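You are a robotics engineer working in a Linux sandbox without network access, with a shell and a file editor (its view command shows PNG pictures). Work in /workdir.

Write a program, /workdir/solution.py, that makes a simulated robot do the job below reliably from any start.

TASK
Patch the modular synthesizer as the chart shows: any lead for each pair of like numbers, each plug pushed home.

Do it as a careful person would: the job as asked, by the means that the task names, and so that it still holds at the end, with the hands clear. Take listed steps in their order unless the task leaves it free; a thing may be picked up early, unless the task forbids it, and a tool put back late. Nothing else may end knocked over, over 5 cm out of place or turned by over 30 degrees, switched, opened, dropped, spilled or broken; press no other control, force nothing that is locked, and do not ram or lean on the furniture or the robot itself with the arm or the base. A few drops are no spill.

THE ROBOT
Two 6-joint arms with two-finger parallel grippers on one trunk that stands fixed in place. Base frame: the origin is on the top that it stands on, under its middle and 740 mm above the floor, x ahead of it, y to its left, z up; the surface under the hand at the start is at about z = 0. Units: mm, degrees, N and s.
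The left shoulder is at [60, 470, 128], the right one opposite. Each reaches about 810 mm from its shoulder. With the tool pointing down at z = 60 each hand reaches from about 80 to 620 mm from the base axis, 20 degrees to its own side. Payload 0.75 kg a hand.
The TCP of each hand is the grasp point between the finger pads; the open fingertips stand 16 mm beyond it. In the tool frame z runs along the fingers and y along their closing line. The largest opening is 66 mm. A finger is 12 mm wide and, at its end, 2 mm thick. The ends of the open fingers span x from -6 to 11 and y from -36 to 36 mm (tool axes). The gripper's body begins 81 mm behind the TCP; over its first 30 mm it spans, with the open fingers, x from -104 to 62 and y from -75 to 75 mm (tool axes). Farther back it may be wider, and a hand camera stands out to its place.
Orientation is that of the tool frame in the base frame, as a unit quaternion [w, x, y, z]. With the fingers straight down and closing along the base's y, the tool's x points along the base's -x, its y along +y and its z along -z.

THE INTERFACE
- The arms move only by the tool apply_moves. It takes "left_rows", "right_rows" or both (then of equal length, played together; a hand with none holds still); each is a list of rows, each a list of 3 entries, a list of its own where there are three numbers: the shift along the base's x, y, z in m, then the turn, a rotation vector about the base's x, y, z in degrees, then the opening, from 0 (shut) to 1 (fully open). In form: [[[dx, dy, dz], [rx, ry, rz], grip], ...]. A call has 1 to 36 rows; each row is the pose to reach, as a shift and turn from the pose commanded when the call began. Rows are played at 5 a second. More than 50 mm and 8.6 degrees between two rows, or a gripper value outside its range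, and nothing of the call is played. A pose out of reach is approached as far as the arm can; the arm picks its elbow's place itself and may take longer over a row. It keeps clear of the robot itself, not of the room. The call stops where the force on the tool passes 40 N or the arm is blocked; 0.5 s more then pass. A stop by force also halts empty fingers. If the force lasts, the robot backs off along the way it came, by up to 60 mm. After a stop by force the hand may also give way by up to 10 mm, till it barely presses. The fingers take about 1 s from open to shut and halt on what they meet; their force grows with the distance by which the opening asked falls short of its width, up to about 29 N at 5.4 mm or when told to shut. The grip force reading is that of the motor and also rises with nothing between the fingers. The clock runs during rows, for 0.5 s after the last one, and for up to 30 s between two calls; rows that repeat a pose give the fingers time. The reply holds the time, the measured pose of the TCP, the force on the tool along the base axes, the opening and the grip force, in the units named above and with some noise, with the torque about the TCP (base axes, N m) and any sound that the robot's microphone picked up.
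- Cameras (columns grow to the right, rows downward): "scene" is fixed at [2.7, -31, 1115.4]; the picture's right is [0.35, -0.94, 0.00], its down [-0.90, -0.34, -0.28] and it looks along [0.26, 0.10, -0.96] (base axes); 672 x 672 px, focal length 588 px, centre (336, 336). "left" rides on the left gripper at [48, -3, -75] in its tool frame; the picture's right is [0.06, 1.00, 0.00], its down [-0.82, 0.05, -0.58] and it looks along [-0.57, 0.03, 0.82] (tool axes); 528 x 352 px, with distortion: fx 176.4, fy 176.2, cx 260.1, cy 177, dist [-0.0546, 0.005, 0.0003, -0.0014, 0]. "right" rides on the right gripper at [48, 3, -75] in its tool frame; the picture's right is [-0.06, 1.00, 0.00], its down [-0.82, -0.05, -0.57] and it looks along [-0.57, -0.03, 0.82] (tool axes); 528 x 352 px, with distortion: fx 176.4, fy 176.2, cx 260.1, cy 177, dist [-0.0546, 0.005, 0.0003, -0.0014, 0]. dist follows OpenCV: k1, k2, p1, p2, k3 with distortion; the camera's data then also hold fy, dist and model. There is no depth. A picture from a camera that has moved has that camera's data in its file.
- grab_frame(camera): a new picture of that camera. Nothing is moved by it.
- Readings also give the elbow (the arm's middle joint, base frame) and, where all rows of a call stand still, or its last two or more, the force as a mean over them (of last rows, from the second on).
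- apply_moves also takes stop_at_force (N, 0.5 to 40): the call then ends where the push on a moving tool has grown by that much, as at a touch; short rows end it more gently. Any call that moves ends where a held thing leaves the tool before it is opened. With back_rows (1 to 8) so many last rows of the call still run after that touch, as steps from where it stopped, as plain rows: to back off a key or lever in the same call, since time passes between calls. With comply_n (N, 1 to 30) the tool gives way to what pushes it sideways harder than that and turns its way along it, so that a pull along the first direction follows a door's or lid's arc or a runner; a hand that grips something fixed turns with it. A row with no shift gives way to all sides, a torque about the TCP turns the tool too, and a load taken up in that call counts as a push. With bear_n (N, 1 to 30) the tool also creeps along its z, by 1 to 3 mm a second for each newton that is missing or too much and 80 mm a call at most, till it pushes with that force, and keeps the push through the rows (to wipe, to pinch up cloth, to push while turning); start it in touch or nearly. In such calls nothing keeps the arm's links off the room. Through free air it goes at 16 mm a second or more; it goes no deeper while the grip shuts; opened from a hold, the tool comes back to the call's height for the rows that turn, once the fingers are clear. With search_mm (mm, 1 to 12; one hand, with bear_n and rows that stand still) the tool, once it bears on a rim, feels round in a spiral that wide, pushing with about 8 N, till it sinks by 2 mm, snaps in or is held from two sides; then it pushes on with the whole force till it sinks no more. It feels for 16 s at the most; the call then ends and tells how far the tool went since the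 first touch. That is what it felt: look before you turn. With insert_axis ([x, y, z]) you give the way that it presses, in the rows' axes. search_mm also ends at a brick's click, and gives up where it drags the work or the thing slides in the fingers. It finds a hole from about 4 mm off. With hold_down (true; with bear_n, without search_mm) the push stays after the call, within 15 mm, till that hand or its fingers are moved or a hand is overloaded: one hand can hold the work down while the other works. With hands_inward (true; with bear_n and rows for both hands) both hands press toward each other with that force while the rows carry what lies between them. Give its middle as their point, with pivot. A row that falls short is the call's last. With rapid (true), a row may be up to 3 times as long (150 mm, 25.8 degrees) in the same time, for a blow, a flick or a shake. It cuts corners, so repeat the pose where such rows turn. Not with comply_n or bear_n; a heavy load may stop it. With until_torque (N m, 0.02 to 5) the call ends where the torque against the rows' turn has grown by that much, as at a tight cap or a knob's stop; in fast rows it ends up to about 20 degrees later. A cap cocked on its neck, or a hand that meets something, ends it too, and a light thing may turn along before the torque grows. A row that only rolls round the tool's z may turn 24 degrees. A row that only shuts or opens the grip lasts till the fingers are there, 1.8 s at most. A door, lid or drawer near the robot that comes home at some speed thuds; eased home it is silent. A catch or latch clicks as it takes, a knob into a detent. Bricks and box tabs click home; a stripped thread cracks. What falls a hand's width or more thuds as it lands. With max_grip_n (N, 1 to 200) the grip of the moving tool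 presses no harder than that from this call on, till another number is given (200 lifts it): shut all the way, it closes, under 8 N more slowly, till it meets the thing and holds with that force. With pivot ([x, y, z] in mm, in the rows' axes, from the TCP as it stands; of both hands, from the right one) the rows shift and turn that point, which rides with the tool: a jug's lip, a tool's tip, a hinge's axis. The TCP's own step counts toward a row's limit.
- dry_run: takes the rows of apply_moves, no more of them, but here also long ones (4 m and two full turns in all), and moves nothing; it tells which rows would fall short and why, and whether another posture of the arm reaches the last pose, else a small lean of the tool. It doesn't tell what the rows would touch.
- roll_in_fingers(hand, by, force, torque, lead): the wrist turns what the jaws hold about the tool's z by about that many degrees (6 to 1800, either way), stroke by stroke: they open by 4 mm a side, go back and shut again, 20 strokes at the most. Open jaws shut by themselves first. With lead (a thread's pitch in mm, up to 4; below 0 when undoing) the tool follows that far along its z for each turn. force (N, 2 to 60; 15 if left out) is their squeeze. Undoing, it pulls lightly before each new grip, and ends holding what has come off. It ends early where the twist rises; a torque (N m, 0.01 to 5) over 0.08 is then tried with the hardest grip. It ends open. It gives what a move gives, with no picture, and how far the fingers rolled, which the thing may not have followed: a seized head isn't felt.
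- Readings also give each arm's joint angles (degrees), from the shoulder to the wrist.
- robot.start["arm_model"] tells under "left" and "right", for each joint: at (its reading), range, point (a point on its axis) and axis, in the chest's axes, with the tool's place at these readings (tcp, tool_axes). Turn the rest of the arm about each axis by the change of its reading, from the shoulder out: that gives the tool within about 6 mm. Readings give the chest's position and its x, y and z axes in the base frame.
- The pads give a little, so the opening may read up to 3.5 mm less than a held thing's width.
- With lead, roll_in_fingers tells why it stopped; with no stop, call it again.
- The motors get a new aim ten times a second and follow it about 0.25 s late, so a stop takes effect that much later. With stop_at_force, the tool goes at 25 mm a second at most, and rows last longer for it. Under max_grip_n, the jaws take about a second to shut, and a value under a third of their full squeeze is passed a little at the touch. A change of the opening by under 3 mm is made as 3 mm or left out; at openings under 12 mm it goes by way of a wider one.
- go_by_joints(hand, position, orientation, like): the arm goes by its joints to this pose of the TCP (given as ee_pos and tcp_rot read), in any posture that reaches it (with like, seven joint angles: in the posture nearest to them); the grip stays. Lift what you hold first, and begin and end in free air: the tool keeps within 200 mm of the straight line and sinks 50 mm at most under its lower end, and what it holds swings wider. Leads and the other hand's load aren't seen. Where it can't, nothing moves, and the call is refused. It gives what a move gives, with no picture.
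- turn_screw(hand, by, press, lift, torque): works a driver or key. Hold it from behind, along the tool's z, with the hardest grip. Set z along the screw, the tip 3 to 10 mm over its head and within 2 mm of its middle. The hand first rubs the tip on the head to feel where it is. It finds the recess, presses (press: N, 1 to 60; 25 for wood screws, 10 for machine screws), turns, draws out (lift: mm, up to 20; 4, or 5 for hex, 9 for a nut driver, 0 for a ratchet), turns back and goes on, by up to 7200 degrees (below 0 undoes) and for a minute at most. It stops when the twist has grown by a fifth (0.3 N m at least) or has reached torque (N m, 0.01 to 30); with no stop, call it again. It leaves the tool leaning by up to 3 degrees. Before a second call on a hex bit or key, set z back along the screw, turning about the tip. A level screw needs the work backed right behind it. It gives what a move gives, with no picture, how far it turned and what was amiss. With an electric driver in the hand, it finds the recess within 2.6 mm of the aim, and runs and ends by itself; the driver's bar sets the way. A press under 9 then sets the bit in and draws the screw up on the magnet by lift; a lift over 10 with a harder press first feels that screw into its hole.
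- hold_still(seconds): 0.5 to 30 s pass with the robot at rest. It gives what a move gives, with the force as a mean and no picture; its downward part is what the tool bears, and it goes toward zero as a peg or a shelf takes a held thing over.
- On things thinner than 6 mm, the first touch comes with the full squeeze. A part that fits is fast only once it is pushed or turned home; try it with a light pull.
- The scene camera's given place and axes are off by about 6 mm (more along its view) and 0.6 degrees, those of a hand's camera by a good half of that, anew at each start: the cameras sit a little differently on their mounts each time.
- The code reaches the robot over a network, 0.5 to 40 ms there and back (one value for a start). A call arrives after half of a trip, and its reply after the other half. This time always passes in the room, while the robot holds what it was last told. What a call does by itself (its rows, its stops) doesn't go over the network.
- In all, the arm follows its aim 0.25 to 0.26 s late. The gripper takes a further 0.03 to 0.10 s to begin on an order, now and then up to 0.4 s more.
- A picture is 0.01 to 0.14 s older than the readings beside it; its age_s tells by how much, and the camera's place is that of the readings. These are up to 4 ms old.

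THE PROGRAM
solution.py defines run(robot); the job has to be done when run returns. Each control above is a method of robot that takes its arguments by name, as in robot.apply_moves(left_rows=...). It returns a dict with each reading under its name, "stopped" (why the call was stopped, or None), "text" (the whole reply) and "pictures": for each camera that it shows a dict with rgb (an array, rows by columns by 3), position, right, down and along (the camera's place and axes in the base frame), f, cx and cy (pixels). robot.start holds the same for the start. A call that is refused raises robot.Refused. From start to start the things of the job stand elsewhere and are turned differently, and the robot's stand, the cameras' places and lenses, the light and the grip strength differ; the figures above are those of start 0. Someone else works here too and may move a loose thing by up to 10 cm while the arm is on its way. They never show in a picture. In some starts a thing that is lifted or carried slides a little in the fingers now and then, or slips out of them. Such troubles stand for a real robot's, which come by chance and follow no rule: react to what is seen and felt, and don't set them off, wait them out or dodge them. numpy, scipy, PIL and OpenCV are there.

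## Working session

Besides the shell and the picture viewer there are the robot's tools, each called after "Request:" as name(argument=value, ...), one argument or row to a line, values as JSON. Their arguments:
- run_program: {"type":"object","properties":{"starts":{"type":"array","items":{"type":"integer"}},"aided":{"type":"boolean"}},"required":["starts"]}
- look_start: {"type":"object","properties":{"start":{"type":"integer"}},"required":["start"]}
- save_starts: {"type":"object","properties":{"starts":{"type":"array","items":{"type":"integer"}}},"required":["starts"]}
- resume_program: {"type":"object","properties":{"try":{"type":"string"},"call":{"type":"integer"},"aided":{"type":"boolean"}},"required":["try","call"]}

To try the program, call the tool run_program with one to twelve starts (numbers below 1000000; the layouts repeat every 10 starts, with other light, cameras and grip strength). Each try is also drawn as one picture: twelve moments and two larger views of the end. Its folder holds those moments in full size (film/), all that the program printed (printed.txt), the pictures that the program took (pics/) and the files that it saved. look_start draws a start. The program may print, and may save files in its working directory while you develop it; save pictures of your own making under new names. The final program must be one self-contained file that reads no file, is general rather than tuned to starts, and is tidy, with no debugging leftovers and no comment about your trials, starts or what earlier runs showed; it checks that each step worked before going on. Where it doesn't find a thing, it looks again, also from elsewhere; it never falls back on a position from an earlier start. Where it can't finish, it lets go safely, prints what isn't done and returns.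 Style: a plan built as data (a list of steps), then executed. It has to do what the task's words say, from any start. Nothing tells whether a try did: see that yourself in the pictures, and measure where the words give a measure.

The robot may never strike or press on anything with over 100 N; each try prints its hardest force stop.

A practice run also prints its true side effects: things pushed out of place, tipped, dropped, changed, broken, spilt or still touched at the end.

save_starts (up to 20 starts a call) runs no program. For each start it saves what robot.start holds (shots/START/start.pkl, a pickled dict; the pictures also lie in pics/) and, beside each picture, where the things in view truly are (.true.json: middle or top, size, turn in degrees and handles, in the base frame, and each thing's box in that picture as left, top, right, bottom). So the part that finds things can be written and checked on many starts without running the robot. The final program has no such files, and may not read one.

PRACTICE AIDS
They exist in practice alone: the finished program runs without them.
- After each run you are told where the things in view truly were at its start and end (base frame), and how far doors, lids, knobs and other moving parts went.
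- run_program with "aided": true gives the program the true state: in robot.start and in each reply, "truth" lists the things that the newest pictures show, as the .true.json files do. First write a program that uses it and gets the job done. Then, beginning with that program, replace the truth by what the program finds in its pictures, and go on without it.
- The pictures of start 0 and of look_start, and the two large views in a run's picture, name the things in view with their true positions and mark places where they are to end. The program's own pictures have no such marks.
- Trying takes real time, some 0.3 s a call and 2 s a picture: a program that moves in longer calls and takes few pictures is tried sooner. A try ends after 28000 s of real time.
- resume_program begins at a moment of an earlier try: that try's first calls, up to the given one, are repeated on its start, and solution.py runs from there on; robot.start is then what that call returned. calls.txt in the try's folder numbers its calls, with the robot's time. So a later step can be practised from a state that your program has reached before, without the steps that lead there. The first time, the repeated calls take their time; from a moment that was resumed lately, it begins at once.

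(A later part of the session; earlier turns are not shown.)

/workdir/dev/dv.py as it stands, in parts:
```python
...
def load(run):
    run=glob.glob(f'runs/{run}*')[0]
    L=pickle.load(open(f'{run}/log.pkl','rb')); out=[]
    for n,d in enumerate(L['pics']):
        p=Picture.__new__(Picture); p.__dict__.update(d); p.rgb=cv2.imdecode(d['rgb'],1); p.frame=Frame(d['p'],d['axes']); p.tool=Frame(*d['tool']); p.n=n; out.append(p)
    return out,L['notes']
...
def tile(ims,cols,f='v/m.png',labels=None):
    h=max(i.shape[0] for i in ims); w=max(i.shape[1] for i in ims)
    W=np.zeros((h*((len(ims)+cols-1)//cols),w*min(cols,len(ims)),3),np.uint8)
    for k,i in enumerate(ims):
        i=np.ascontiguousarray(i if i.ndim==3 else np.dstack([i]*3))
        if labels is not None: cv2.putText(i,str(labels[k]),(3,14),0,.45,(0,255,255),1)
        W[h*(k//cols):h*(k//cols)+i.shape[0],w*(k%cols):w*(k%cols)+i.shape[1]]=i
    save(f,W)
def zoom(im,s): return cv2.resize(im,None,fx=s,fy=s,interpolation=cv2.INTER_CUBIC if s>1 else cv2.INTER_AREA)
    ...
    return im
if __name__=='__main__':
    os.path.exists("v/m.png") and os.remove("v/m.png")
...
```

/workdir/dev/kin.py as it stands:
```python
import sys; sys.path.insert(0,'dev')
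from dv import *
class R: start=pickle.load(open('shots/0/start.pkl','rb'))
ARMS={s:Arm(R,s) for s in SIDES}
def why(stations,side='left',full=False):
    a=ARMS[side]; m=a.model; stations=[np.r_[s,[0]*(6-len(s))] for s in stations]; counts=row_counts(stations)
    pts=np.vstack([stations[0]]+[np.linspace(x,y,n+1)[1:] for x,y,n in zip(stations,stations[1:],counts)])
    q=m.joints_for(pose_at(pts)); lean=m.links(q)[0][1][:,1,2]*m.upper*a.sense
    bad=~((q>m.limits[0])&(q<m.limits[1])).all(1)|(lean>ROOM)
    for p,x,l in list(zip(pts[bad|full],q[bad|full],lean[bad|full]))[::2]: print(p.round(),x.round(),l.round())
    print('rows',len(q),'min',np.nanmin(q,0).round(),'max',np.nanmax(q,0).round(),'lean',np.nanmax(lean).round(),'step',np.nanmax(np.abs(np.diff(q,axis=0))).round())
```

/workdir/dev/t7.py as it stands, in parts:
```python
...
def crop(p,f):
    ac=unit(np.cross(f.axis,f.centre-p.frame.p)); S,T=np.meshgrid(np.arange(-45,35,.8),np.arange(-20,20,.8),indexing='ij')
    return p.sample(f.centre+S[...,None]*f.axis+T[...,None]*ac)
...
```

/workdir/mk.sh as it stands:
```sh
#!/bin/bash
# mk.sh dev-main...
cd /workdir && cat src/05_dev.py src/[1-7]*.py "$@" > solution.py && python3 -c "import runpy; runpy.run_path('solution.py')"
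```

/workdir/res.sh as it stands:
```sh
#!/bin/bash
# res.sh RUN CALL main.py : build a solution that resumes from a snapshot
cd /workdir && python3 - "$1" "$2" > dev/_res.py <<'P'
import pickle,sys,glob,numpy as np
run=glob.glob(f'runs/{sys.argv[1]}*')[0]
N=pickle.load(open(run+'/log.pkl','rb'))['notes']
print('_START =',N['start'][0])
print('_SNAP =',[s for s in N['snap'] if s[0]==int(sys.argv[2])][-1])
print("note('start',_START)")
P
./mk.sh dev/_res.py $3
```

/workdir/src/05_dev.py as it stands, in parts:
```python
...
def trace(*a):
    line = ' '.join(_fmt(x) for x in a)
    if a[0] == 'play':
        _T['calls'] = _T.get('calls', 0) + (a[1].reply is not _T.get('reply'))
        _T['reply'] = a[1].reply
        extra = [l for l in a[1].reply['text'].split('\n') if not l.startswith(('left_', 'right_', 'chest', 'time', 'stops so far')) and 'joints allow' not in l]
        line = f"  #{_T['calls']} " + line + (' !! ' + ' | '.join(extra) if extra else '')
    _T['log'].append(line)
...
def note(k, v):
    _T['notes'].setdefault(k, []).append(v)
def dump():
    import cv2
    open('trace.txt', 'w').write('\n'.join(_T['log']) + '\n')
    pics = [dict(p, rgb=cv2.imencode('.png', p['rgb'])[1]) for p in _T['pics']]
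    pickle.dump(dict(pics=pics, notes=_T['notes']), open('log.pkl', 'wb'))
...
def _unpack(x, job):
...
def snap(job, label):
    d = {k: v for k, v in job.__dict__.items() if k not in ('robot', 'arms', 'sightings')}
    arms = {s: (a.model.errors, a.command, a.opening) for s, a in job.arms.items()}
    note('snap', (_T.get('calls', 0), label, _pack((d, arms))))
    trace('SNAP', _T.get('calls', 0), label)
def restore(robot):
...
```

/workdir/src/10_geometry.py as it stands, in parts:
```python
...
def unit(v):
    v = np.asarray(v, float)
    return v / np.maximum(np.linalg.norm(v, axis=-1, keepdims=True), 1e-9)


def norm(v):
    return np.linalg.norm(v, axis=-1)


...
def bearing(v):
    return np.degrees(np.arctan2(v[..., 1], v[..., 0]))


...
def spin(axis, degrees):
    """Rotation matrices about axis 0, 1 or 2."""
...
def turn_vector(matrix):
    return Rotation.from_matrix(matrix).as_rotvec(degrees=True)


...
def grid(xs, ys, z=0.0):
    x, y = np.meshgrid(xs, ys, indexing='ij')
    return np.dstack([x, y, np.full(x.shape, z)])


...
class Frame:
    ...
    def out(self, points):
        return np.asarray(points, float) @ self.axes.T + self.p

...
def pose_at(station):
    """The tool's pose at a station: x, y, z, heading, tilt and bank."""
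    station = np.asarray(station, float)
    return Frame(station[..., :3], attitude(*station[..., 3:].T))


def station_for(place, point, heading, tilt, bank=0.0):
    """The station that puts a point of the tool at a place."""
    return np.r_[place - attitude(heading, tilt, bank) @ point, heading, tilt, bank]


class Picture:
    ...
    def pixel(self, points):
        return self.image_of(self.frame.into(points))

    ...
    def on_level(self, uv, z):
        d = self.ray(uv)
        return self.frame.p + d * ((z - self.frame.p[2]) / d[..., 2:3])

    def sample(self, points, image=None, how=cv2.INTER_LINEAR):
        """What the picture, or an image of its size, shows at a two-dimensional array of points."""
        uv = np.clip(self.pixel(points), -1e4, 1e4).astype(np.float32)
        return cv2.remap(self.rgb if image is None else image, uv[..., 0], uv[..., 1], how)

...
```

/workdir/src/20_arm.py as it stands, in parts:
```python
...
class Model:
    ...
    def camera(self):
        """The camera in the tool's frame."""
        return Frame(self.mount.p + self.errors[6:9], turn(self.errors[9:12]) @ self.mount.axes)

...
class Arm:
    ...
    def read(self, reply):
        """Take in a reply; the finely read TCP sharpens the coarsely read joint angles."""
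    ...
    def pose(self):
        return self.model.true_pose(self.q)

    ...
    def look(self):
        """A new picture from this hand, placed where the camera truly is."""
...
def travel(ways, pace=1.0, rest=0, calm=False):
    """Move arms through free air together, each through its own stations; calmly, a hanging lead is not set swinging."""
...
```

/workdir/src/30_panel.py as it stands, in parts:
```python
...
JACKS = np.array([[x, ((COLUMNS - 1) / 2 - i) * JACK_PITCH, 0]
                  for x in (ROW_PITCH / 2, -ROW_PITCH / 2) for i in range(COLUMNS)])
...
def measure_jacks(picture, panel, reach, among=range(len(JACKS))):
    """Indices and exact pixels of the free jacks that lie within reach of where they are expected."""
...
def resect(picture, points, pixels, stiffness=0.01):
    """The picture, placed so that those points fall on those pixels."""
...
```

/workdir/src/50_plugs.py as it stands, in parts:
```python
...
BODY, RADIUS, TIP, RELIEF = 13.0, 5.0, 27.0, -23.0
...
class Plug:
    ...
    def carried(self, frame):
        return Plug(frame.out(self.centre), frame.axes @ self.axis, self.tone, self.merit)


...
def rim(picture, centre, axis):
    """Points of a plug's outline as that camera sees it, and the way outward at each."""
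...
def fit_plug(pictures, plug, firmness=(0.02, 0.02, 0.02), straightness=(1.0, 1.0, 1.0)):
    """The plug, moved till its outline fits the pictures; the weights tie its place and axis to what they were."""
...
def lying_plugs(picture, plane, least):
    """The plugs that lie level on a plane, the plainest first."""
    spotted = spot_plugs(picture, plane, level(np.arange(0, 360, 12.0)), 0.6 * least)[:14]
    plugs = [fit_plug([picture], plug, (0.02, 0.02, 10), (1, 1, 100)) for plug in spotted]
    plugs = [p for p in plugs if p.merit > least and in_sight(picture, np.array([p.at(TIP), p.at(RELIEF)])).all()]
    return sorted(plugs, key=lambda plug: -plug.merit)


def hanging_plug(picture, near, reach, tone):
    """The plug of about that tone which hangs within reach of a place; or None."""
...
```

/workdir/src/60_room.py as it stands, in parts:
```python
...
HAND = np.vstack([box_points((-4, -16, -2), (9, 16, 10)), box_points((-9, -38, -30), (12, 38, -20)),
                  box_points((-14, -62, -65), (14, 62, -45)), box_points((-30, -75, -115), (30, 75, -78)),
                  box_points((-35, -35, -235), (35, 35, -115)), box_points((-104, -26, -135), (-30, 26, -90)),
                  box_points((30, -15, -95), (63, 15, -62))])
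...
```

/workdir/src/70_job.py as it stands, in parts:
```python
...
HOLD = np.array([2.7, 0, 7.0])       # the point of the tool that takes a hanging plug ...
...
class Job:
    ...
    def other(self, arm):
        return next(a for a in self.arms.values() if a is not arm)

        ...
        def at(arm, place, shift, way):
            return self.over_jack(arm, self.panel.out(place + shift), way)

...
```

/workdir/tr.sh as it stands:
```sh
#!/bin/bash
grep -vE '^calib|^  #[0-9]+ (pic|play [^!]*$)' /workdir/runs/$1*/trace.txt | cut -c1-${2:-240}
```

Request:
resume_program(
  try="024_start0",
  call=92,
  aided=true,
)

```text
start 0: the program crashed; ended at 242 s after 39 calls; force stops 0; side effects: wj red lead is still touched; wj red lead is still touched; picture: runs/025_start0/film.png
truly, at the start (base frame, mm): red patch lead middle [206.0, 391.0, 4.0]; red plug middle [173.0, 282.0, 5.0], turned 168.0 degrees; red plug middle [206.0, 285.0, 5.0], turned 167.0 degrees; orange patch lead middle [245.0, 397.0, 2.0]; orange plug middle [247.0, 290.0, 5.0], turned 39.0 degrees; orange plug middle [277.0, 289.0, 5.0], turned -178.0 degrees; yellow patch lead middle [315.0, 416.0, 2.0]; yellow plug middle [311.0, 306.0, 5.0], turned 21.0 degrees; yellow plug middle [343.0, 310.0, 5.0], turned 36.0 degrees; green patch lead middle [374.0, 411.0, 2.0]; green plug middle [371.0, 301.0, 5.0], turned 160.0 degrees; green plug middle [404.0, 305.0, 5.0], turned 172.0 degrees; blue patch lead middle [512.0, 447.0, 2.0]; blue plug middle [474.0, 344.0, 5.0], turned 74.0 degrees; blue plug middle [507.0, 337.0, 5.0], turned 14.0 degrees; purple patch lead middle [209.0, -331.0, 2.0]
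truly, at the end (base frame, mm): red patch lead middle [326.0, 4.0, 102.0]; red plug middle [211.0, 64.0, 68.0], turned 83.0 degrees; red plug middle [330.0, -59.0, 138.0], turned -51.0 degrees; orange patch lead middle [245.0, 397.0, 2.0]; orange plug middle [247.0, 290.0, 5.0], turned 149.0 degrees; orange plug middle [277.0, 289.0, 5.0], turned 152.0 degrees; yellow patch lead middle [315.0, 416.0, 2.0]; yellow plug middle [311.0, 306.0, 5.0], turned 21.0 degrees; yellow plug middle [343.0, 310.0, 5.0], turned 36.0 degrees; green patch lead middle [374.0, 411.0, 2.0]; green plug middle [371.0, 301.0, 5.0], turned 160.0 degrees; green plug middle [404.0, 305.0, 5.0], turned 172.0 degrees; blue patch lead middle [512.0, 447.0, 2.0]; blue plug middle [474.0, 344.0, 5.0], turned 74.0 degrees; blue plug middle [507.0, 337.0, 5.0], turned 14.0 degrees; purple patch lead middle [209.0, -331.0, 2.0]
enough
Traceback (most recent call last):
  File "solution.py", line 1269, in run
    finally: dump()
             ~~~~^^
  File "solution.py", line 31, in dump
    pickle.dump(dict(pics=pics, notes=_T['notes']), open('log.pkl', 'wb'))
    ~~~~~~~~~~~^^^^^^^^^^^^^^^^^^^^^^^^^^^^^^^^^^^^^^^^^^^^^^^^^^^^^^^^^^^
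AttributeError: Can't get local object 'run.<locals>.plug_in'
```

```bash
cd /workdir && ./tr.sh 025 330; head -3 runs/024*/calls.txt
```

```text
SNAP 93 over
air (0, 0) [-0.78, -0.23, 4.45] [-0.03, -0.01, 0.41, -0.29, -0.45, -0.29]
air (0, 0) [0.56, 0.85, 2.57] [0.0, 0.16, -0.41, 0.17, 0.26, 0.21]
air (0, 0) [1.09, -0.41, 4.18] [0.19, 0.26, -0.08, 0.01, 0.27, 0.51]
air (1, 0) [2.52, -1.36, 3.82] [0.22, -0.15, 0.41, 0.06, -0.13, 0.27]
air (-1, 0) [-0.45, -0.72, 2.08] [-0.01, -0.27, 0.08, 0.28, -0.02, -0.24]
air (0, 1) [0.49, 2.69, 1.32] [0.02, 0.03, -0.44, -0.0, 0.14, -0.28]
air (0, -1) [0.55, -1.61, 2.79] [0.08, -0.25, 0.34, -0.02, -0.23, 0.0]
peck (0, 0) [-0.6, -0.33, -1.52] [-1.5, 1.5, 6.2] [232.0, 65.0, 74.0]
peck (1, 0) [0.35, -0.02, -1.6] [-1.1, 0.9, 6.9] [232.0, 65.0, 74.0]
peck (-1, 0) [-1.61, 0.53, -1.89] [-1.3, 0.7, 7.2] [230.0, 65.0, 74.0]
peck (-2, 0) [-2.21, 1.01, -2.19] [-1.3, 3.7, 8.1] [229.0, 66.0, 74.0]
peck (2, 0) [2.23, 0.92, -2.25] [-0.9, -0.6, 6.1] [233.0, 67.0, 74.0]
peck (0, 1) [-0.85, 0.99, -2.54] [-1.4, 2.2, 7.2] [231.0, 66.0, 73.0]
peck (0, -1) [-1.25, 0.82, -2.51] [-0.9, 0.2, 6.7] [231.0, 65.0, 73.0]
peck (-1, 1) [-1.51, 3.73, -2.58] [-0.6, 0.5, 5.6] [229.0, 68.0, 73.0]
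peck (-1, -1) [-1.57, 0.17, -2.66] [-1.5, 0.6, 4.0] [230.0, 65.0, 73.0]
from [-1.87, 0.45, -1.7]
  #112 play left t=182.2 at [241.9, 69.5, 68.9, 17.2, 51.9, 0.1] F [0.34, 0.4, 5.28] w 9.1 [1.59, -0.93, -1.59, 1.29, 2.78, -1.66] !! the left tool went since the first touch: [12.5, 3.7, -18.1] | stopped in row 3 (left hand): it sank and bears again, or is held from two sides; the commanded pose is now the measured one
search (0, 0) 16.40 [11.42, 0.35, -20.74] [0.34, 0.4, 5.28] [240.0, 68.0, 60.0]
after [11.42, 0.35, -20.74] [-0.05, 1.15, 0.27]
up [11.71, 1.01, -6.71]
hold 0.02 [0.03, -0.38, -1.33] 51.79 0.07 9.10
from [3.46, 0.36, 2.7]
  #117 play left t=202.0 at [223.3, 66.0, 68.7, 16.9, 52.7, -0.2] F [0.38, -0.3, 5.31] w 9.1 [-1.67, -1.71, -1.3, 0.76, 1.7, -3.7] !! the left tool went since the first touch: [-11.0, -0.7, -0.1]
search (2, 1) 16.20 [-6.92, 2.32, -20.9] [0.38, -0.3, 5.31] [221.0, 64.0, 60.0]
after [-7.05, 2.66, -20.91] [1.72, -6.84, 5.82]
up [-9.32, 8.1, -12.27]
hold 0.01 [0.26, 0.22, -0.52] 51.81 0.09 9.10
from [-6.35, -1.42, -0.54]
  #122 play left t=224.3 at [225.4, 61.8, 68.8, 17.5, 52.3, 0.2] F [-0.14, -0.14, 5.36] w 9.1 [-0.53, -1.82, -0.66, 0.78, 1.34, -2.77] !! the left tool went since the first touch: [-0.8, 0.0, -0.1]
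search (-3, -1) 18.70 [-6.48, -2.03, -20.74] [-0.14, -0.14, 5.36] [224.0, 60.0, 60.0]
after [-6.57, -2.0, -20.74] [1.32, 5.13, 5.59]
up [-12.51, -0.95, -14.99]
hold 0.01 [-0.49, 0.34, 0.23] 51.87 0.11 9.10
from [-6.1, -1.95, 1.7]
  #127 play left t=239.7 at [215.1, 62.5, 69.1, 16.0, 52.2, -0.8] F [0.19, -0.56, 5.2] w 8.9 [-1.87, -1.29, -1.79, 0.7, 2.08, -3.94] !! the left tool went since the first touch: [-11.0, 0.9, 0.0]
search (0, 3) 11.70 [-16.07, 0.96, -20.5] [0.19, -0.56, 5.2] [213.0, 61.0, 61.0]
after [-16.17, 0.99, -20.5] [1.12, -6.76, 6.49]
up [-17.07, 5.29, -12.88]
hold 0.01 [-0.34, 0.44, 0.2] 51.82 0.09 9.10
SETBACK enough
1 2.4 s apply_moves
2 4.7 s apply_moves
3 4.7 s grab_frame
```

```bash
cd /workdir && cat >> dev/dv.py <<'E'
def snapshot(N,call=None):
    class J: pass
    j=J(); j.arms={'left':'left','right':'right'}
    s=[s for s in N['snap'] if call is None or s[0]<=call][-1]
    j.__dict__.update(_unpack(s[2],j)[0]); j.models=_unpack(s[2],j)[1]; return j
def marked(p,pts,crop=(60,210,185,335),s=4):
    im=zoom(p.rgb[crop[0]:crop[1],crop[2]:crop[3]],s)
    for group,col in zip(pts,[(0,255,255),(255,255,0),(255,0,255),(0,255,0)]):
        for uv in p.pixel(np.array(group).reshape(-1,3)): cv2.circle(im,tuple(np.round(((uv-[crop[2],crop[0]])+.5)*s-.5).astype(int).tolist()),1,col,-1)
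    return im[::-1,::-1]
E
python3 - <<'E'
import re
s=open('/workdir/dev/dv.py').read()
a=s.index("if __name__"); b=s.index("def snapshot")
open('/workdir/dev/dv.py','w').write(s[:a]+s[b:]+s[a:b])
E
cat > dev/t20.py <<'E'
import sys; sys.path.insert(0,'dev')
from dv import *
P,N=load('024'); j=snapshot(N)
ims=[]
for i in (13,14,19):
    p=P[i]; pl=j.held['left'].carried(p.tool)
    ims.append(marked(p,[j.panel.out(JACKS),np.vstack([rim(p,pl.centre,pl.axis)[0],pl.at(TIP)])]))
    k,px=measure_jacks(p,j.panel,12); print(k,(p.on_level(px,j.panel.p[2])-j.panel.out(JACKS[k]))[:,:2].round(1).tolist())
    if len(k)>4: r=resect(p,j.panel.out(JACKS[k]),px); print(r.frame.p-p.frame.p,turn_vector(r.frame.axes@p.frame.axes.T))
    print(p.q,p.frame.p-j.panel.out(JACKS[3]))
tile(ims,3)
E
python3 dev/t20.py
```

```text
[ 0  1  2  4  5  6  7 11 12 14 15 16] [[-0.6, -0.4], [-0.6, -0.4], [-0.6, -0.4], [-0.7, -0.2], [-0.8, -0.1], [-0.9, 0.1], [-1.0, 0.4], [-0.4, -0.1], [-0.2, -0.1], [-0.3, -0.1], [-0.4, -0.1], [-0.3, -0.0]]
[-0.05  0.17 -0.39] [ 0.07 -0.34 -0.07]
[ 85.41  25.71  92.53 -44.28  83.02 122.9 ] [-93.1  -33.85  60.55]
[ 0  1  2  4  5  6 11 13 14 15] [[-0.8, -1.1], [-0.8, -0.8], [-0.8, -0.7], [-0.9, -0.3], [-0.9, -0.1], [-0.9, 0.2], [-0.5, -0.4], [-0.4, -0.3], [-0.3, -0.3], [-0.3, -0.2]]
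[-0.02  0.29 -0.29] [ 0.13 -0.32 -0.1 ]
[ 85.29  26.82  92.96 -44.52  82.06 124.4 ] [-91.89 -34.6   50.03]
[ 0  1  2  4  5  6 11 13 14 15] [[-0.6, -0.9], [-0.7, -0.8], [-0.6, -0.7], [-0.7, -0.4], [-0.7, -0.2], [-0.9, -0.1], [-0.4, -0.4], [-0.3, -0.3], [-0.3, -0.4], [-0.3, -0.3]]
[ 0.05  0.26 -0.35] [ 0.14 -0.32 -0.04]
[ 84.86  26.43  93.38 -44.82  81.57 123.8 ] [-88.62 -32.85  51.19]
```

View /workdir/v/m.png

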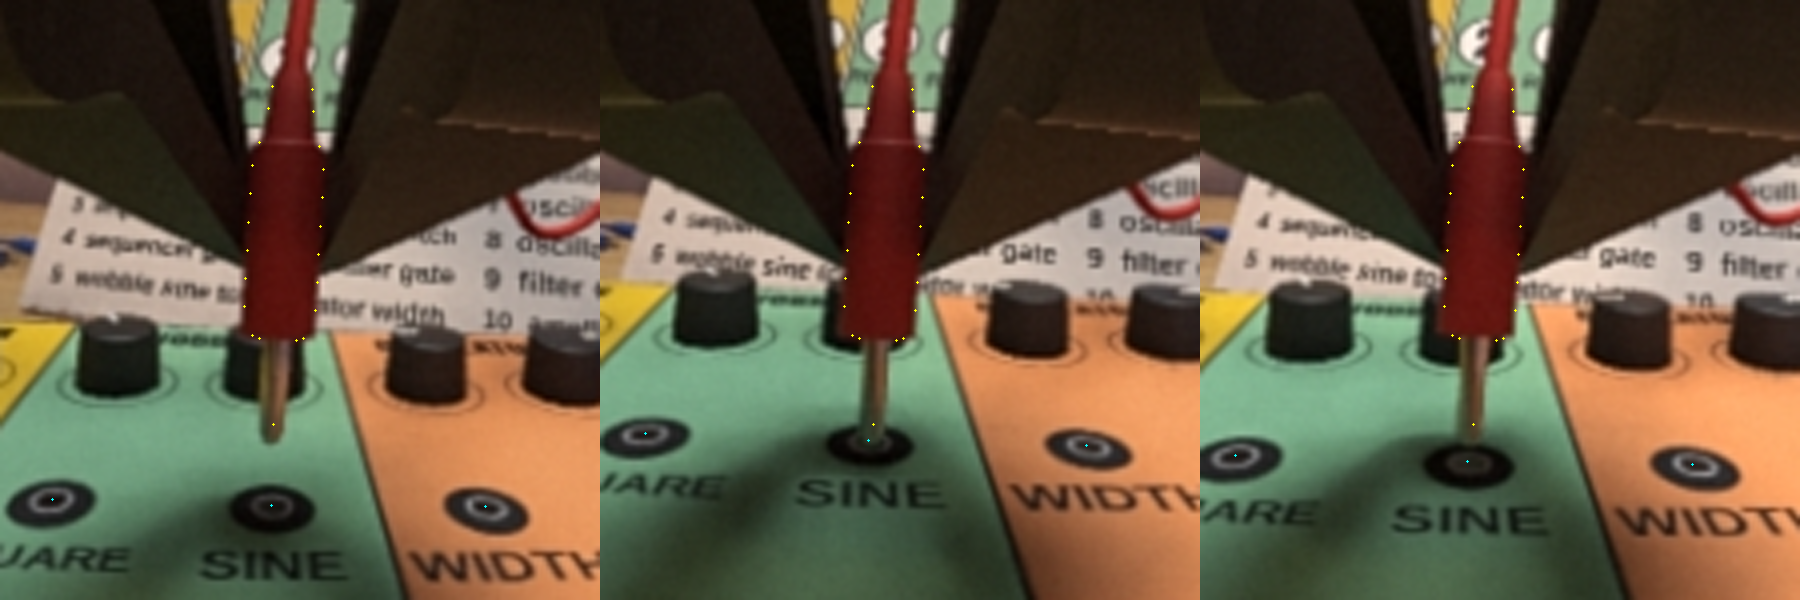

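```bash
cd /workdir && cat > dev/t20.py <<'E'
import sys; sys.path.insert(0,'dev')
from dv import *
def strip(p,f,label=''):
    across=unit(np.cross(f.axis,f.centre-p.frame.p)); st=.05
    s=np.arange(-36,36,st); t=np.arange(-7,7,st)
    im=p.sample(f.centre+s[None,:,None]*f.axis+t[:,None,None]*across,how=cv2.INTER_CUBIC)
    im=np.ascontiguousarray((255*(im/255.)**.6).astype(np.uint8))
    for x in range(-35,36): cv2.line(im,(int((x+36)/st),0),(int((x+36)/st),40 if x in(-23,-13,13,27) else 18 if x%5==0 else 8),(0,0,255))
    return im
P,N=load('018'); z=N['state'][0]['panel'][0][2]-47
ims=[]
for f in lying_plugs(P[25],grid(np.arange(100,300,2.),np.arange(200,400,2.),z),.4)[:2]:
    print(f.centre,f.axis,f.merit,P[25].frame.p); ims.append(strip(P[25],f))
    g=fit_plug([P[25]],f,(.02,.02,.02),(1,1,100)); print('free',g.centre)
P,N=load('024'); j=snapshot(N); tone=j.tone
for i,c in ((3,[165,30,151]),(11,[173,-58,155])):
    f=hanging_plug(P[i],np.array(c,float),20,tone); print(f.centre,f.axis); ims.append(strip(P[i],f))
tile(ims,1)
E
python3 dev/t20.py
```

```text
[207.83 289.48   5.4 ] [-0.23 -0.97 -0.  ] 0.8243551254272461 [166.97 237.98 136.92]
free [207.76 289.27   5.49]
[173.8  286.54   5.4 ] [-0.21 -0.98 -0.  ] 0.7493157386779785 [166.97 237.98 136.92]
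free [173.78 286.39   5.28]
[165.5   30.93 151.32] [-0.03  0.02 -1.  ]
[172.72 -58.6  155.98] [-0.25 -0.13 -0.96]
```

View /workdir/v/m.png

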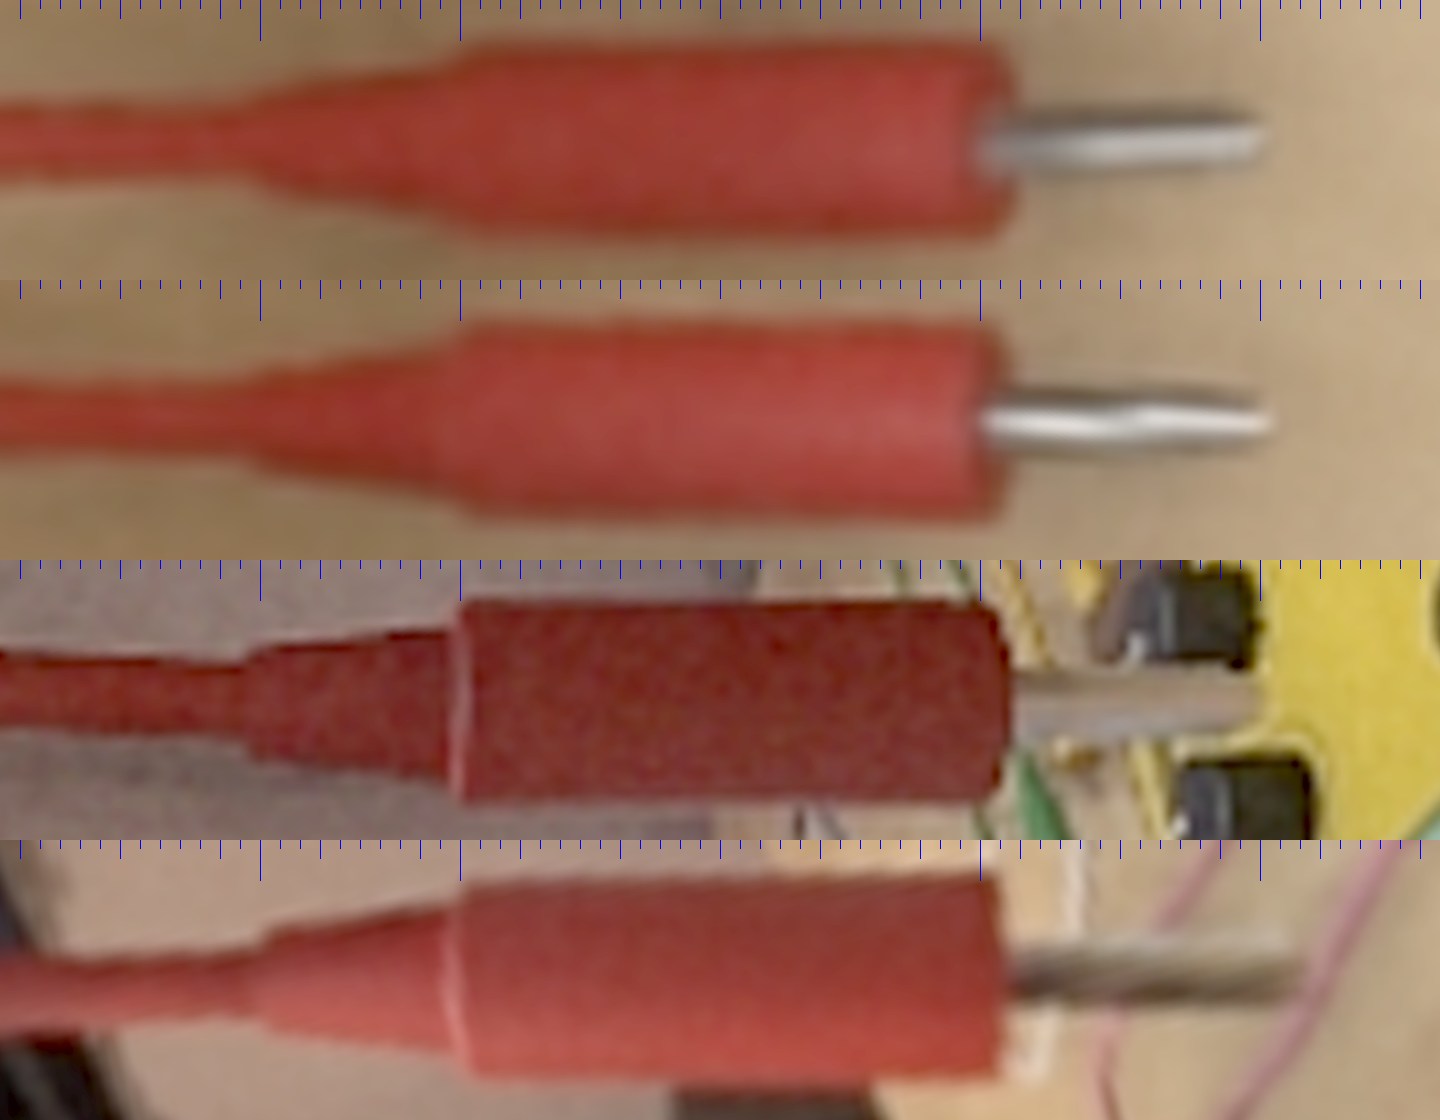

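```bash
cd /workdir && sed -i "s/if k not in ('robot', 'arms', 'sightings')}/if k not in ('robot', 'arms', 'sightings') and not callable(v)}/" src/05_dev.py && cat > dev/t22.py <<'E'
import sys; sys.path.insert(0,'dev')
from kin import *
from scipy.spatial import cKDTree
P=np.array([220,0,200.])
for hs,ho,to,ahead,aside,up in [(55,55,52,66,-46,30),(45,55,45,45,-45,35),(35,65,45,45,-30,40),(25,70,45,55,-25,40),(20,70,45,70,0,55),(25,65,40,50,-25,50),(30,75,40,40,-25,45)]:
    a=station_for(P,HOLD,hs,52)   # right = subject
    b=station_for(P-spin(2,-ho)@[ahead,aside,-up],HOLD,-ho,to)
    A,B=pose_at(a),pose_at(b); cam=B@ARMS['left'].model.camera()
    d=P-cam.p
    print((hs,ho,to,ahead,aside,up),'gap',cKDTree(A.out(HAND)).query(B.out(HAND))[0].min().round(),'range',norm(d).round(),'off plane',(hs-bearing(d)).round(),'down',np.degrees(np.arcsin(-d[2]/norm(d))).round(),b)
    why([b,b]); why([a,a],'right')
E
python3 dev/t22.py
```

```text
(55, 55, 52, 66, -46, 30) gap 60.0 range 170.0 off plane 126.0 down 15.0 [217.61  83.61 236.44 -55.    52.     0.  ]
rows 2 min [ 75. -16. 120. -33.  30.  43.] max [ 75. -16. 120. -33.  30.  43.] lean 81.0 step 0.0
rows 2 min [ 79.   0. 109. -42.  28.  54.] max [ 79.   0. 109. -42.  28.  54.] lean -1.0 step 0.0
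(45, 55, 45, 45, -45, 35) gap 43.0 range 153.0 off plane 118.0 down 23.0 [229.31  65.16 241.86 -55.    45.     0.  ]
rows 2 min [ 73. -10. 110. -21.  39.  29.] max [ 73. -10. 110. -21.  39.  29.] lean 51.0 step 0.0
rows 2 min [ 83.   3. 106. -51.  38.  70.] max [ 83.   3. 106. -51.  38.  70.] lean -15.0 step 0.0
(35, 65, 45, 45, -30, 40) gap 29.0 range 152.0 off plane 112.0 down 25.0 [226.89  56.22 246.86 -65.    45.     0.  ]
rows 2 min [ 69. -10. 109.  -5.  37.   7.] max [ 69. -10. 109.  -5.  37.   7.] lean 48.0 step 0.0
rows 2 min [ 86.   6. 101. -54.  49.  80.] max [ 86.   6. 101. -54.  49.  80.] lean -33.0 step 0.0
(25, 70, 45, 55, -25, 40) gap 21.0 range 160.0 off plane 104.0 down 24.0 [223.64  63.09 246.86 -70.    45.     0.  ]
rows 2 min [ 67. -11. 110.   3.  36.  -5.] max [ 67. -11. 110.   3.  36.  -5.] lean 54.0 step 0.0
rows 2 min [ 88.  10.  96. -55.  59.  87.] max [ 88.  10.  96. -55.  59.  87.] lean -55.0 step 0.0
(20, 70, 45, 70, 0, 55) gap 11.0 range 178.0 off plane 89.0 down 26.0 [195.02  68.64 261.86 -70.    45.     0.  ]
rows 2 min [ 72. -14. 110.  -2.  39.   3.] max [ 72. -14. 110.  -2.  39.   3.] lean 72.0 step 0.0
rows 2 min [ 89.  13.  92. -55.  64.  89.] max [ 89.  13.  92. -55.  64.  89.] lean -68.0 step 0.0
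(25, 65, 40, 50, -25, 50) gap 18.0 range 162.0 off plane 100.0 down 31.0 [220.5   58.08 257.1  -65.    40.     0.  ]
rows 2 min [ 70.  -9. 103.  -5.  46.   7.] max [ 70.  -9. 103.  -5.  46.   7.] lean 43.0 step 0.0
rows 2 min [ 88.  10.  96. -55.  59.  87.] max [ 88.  10.  96. -55.  59.  87.] lean -55.0 step 0.0
(30, 75, 40, 40, -25, 45) gap 31.0 range 151.0 off plane 115.0 down 31.0 [233.17  47.46 252.1  -75.    40.     0.  ]
rows 2 min [ 65.  -6. 101.   9.  46. -14.] max [ 65.  -6. 101.   9.  46. -14.] lean 27.0 step 0.0
rows 2 min [ 87.   8.  99. -55.  54.  83.] max [ 87.   8.  99. -55.  54.  83.] lean -44.0 step 0.0
```

```bash
cd /workdir && cat > dev/p16.py <<'E'

def run(robot):
    try:
        job=restore(robot); self=job
        P=np.array([225,0,job.panel.p[2]+170])
        for arm in job.arms.values():
            o=job.other(arm)
            for hs,ho,to,ahead,aside,up in [(50,55,50,55,-45,32),(42,58,45,45,-40,38)]:
                a=station_for(P,HOLD,-hs*arm.sense,52)
                b=station_for(P-spin(2,-ho*o.sense)@[ahead,aside*o.sense,-up],HOLD,-ho*o.sense,to)
                travel({arm:[a],o:[b]},rest=2)
                p=o.look(); note('subject',(p.n,arm.side,arm.pose.p,arm.pose.axes))
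            arm.look()
            trace([t for t in arm.reply['truth'] if 'red plug' in t['name']])
    except Setback as e: trace('SETBACK',e); print(e)
    finally: dump()
E
./res.sh 024 92 dev/p16.py
```

```text
(no output)
```

Request:
resume_program(
  try="024_start0",
  call=92,
  aided=true,
)

```text
start 0: the program ran to its end; ended at 138 s after 10 calls; force stops 0; side effects: wj red lead is still touched; wj red lead is still touched; picture: runs/026_start0/film.png
truly, at the start (base frame, mm): red patch lead middle [206.0, 391.0, 4.0]; red plug middle [173.0, 282.0, 5.0], turned 168.0 degrees; red plug middle [206.0, 285.0, 5.0], turned 167.0 degrees; orange patch lead middle [245.0, 397.0, 2.0]; orange plug middle [247.0, 290.0, 5.0], turned 39.0 degrees; orange plug middle [277.0, 289.0, 5.0], turned -178.0 degrees; yellow patch lead middle [315.0, 416.0, 2.0]; yellow plug middle [311.0, 306.0, 5.0], turned 21.0 degrees; yellow plug middle [343.0, 310.0, 5.0], turned 36.0 degrees; green patch lead middle [374.0, 411.0, 2.0]; green plug middle [371.0, 301.0, 5.0], turned 160.0 degrees; green plug middle [404.0, 305.0, 5.0], turned 172.0 degrees; blue patch lead middle [512.0, 447.0, 2.0]; blue plug middle [474.0, 344.0, 5.0], turned 74.0 degrees; blue plug middle [507.0, 337.0, 5.0], turned 14.0 degrees; purple patch lead middle [209.0, -331.0, 2.0]
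truly, at the end (base frame, mm): red patch lead middle [270.0, 30.0, 237.0]; red plug middle [233.0, 60.0, 253.0], turned -15.0 degrees; red plug middle [226.0, 1.0, 217.0], turned -77.0 degrees; orange patch lead middle [245.0, 397.0, 2.0]; orange plug middle [247.0, 290.0, 5.0], turned 149.0 degrees; orange plug middle [277.0, 289.0, 5.0], turned 152.0 degrees; yellow patch lead middle [315.0, 416.0, 2.0]; yellow plug middle [311.0, 306.0, 5.0], turned 21.0 degrees; yellow plug middle [343.0, 310.0, 5.0], turned 36.0 degrees; green patch lead middle [374.0, 411.0, 2.0]; green plug middle [371.0, 301.0, 5.0], turned 160.0 degrees; green plug middle [404.0, 305.0, 5.0], turned 172.0 degrees; blue patch lead middle [512.0, 447.0, 2.0]; blue plug middle [474.0, 344.0, 5.0], turned 74.0 degrees; blue plug middle [507.0, 337.0, 5.0], turned 14.0 degrees; purple patch lead middle [209.0, -331.0, 2.0]
```

```bash
cd /workdir && ./tr.sh 026 500; python3 dev/dv.py 026 f 3 1.15 0-5
```

```text
[{'name': 'red plug', 'centre': [224.0, 0.0, 214.0], 'size': [10.0, 10.0, 50.0], 'yaw': 0.0, 'tilt': 13, 'foot_top_z': [188.0, 240.0]}, {'name': 'red plug', 'centre': [236.0, -63.0, 247.0], 'size': [10.0, 10.0, 50.0], 'yaw': -61.0, 'tilt': 10, 'foot_top_z': [222.0, 273.0]}]
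[{'name': 'red plug', 'centre': [233.0, 60.0, 253.0], 'size': [10.0, 10.0, 50.0], 'yaw': -15.0, 'tilt': 20, 'foot_top_z': [227.0, 279.0]}, {'name': 'red plug', 'centre': [226.0, 1.0, 217.0], 'size': [10.0, 10.0, 50.0], 'yaw': -77.0, 'tilt': 2, 'foot_top_z': [192.0, 242.0]}]
```

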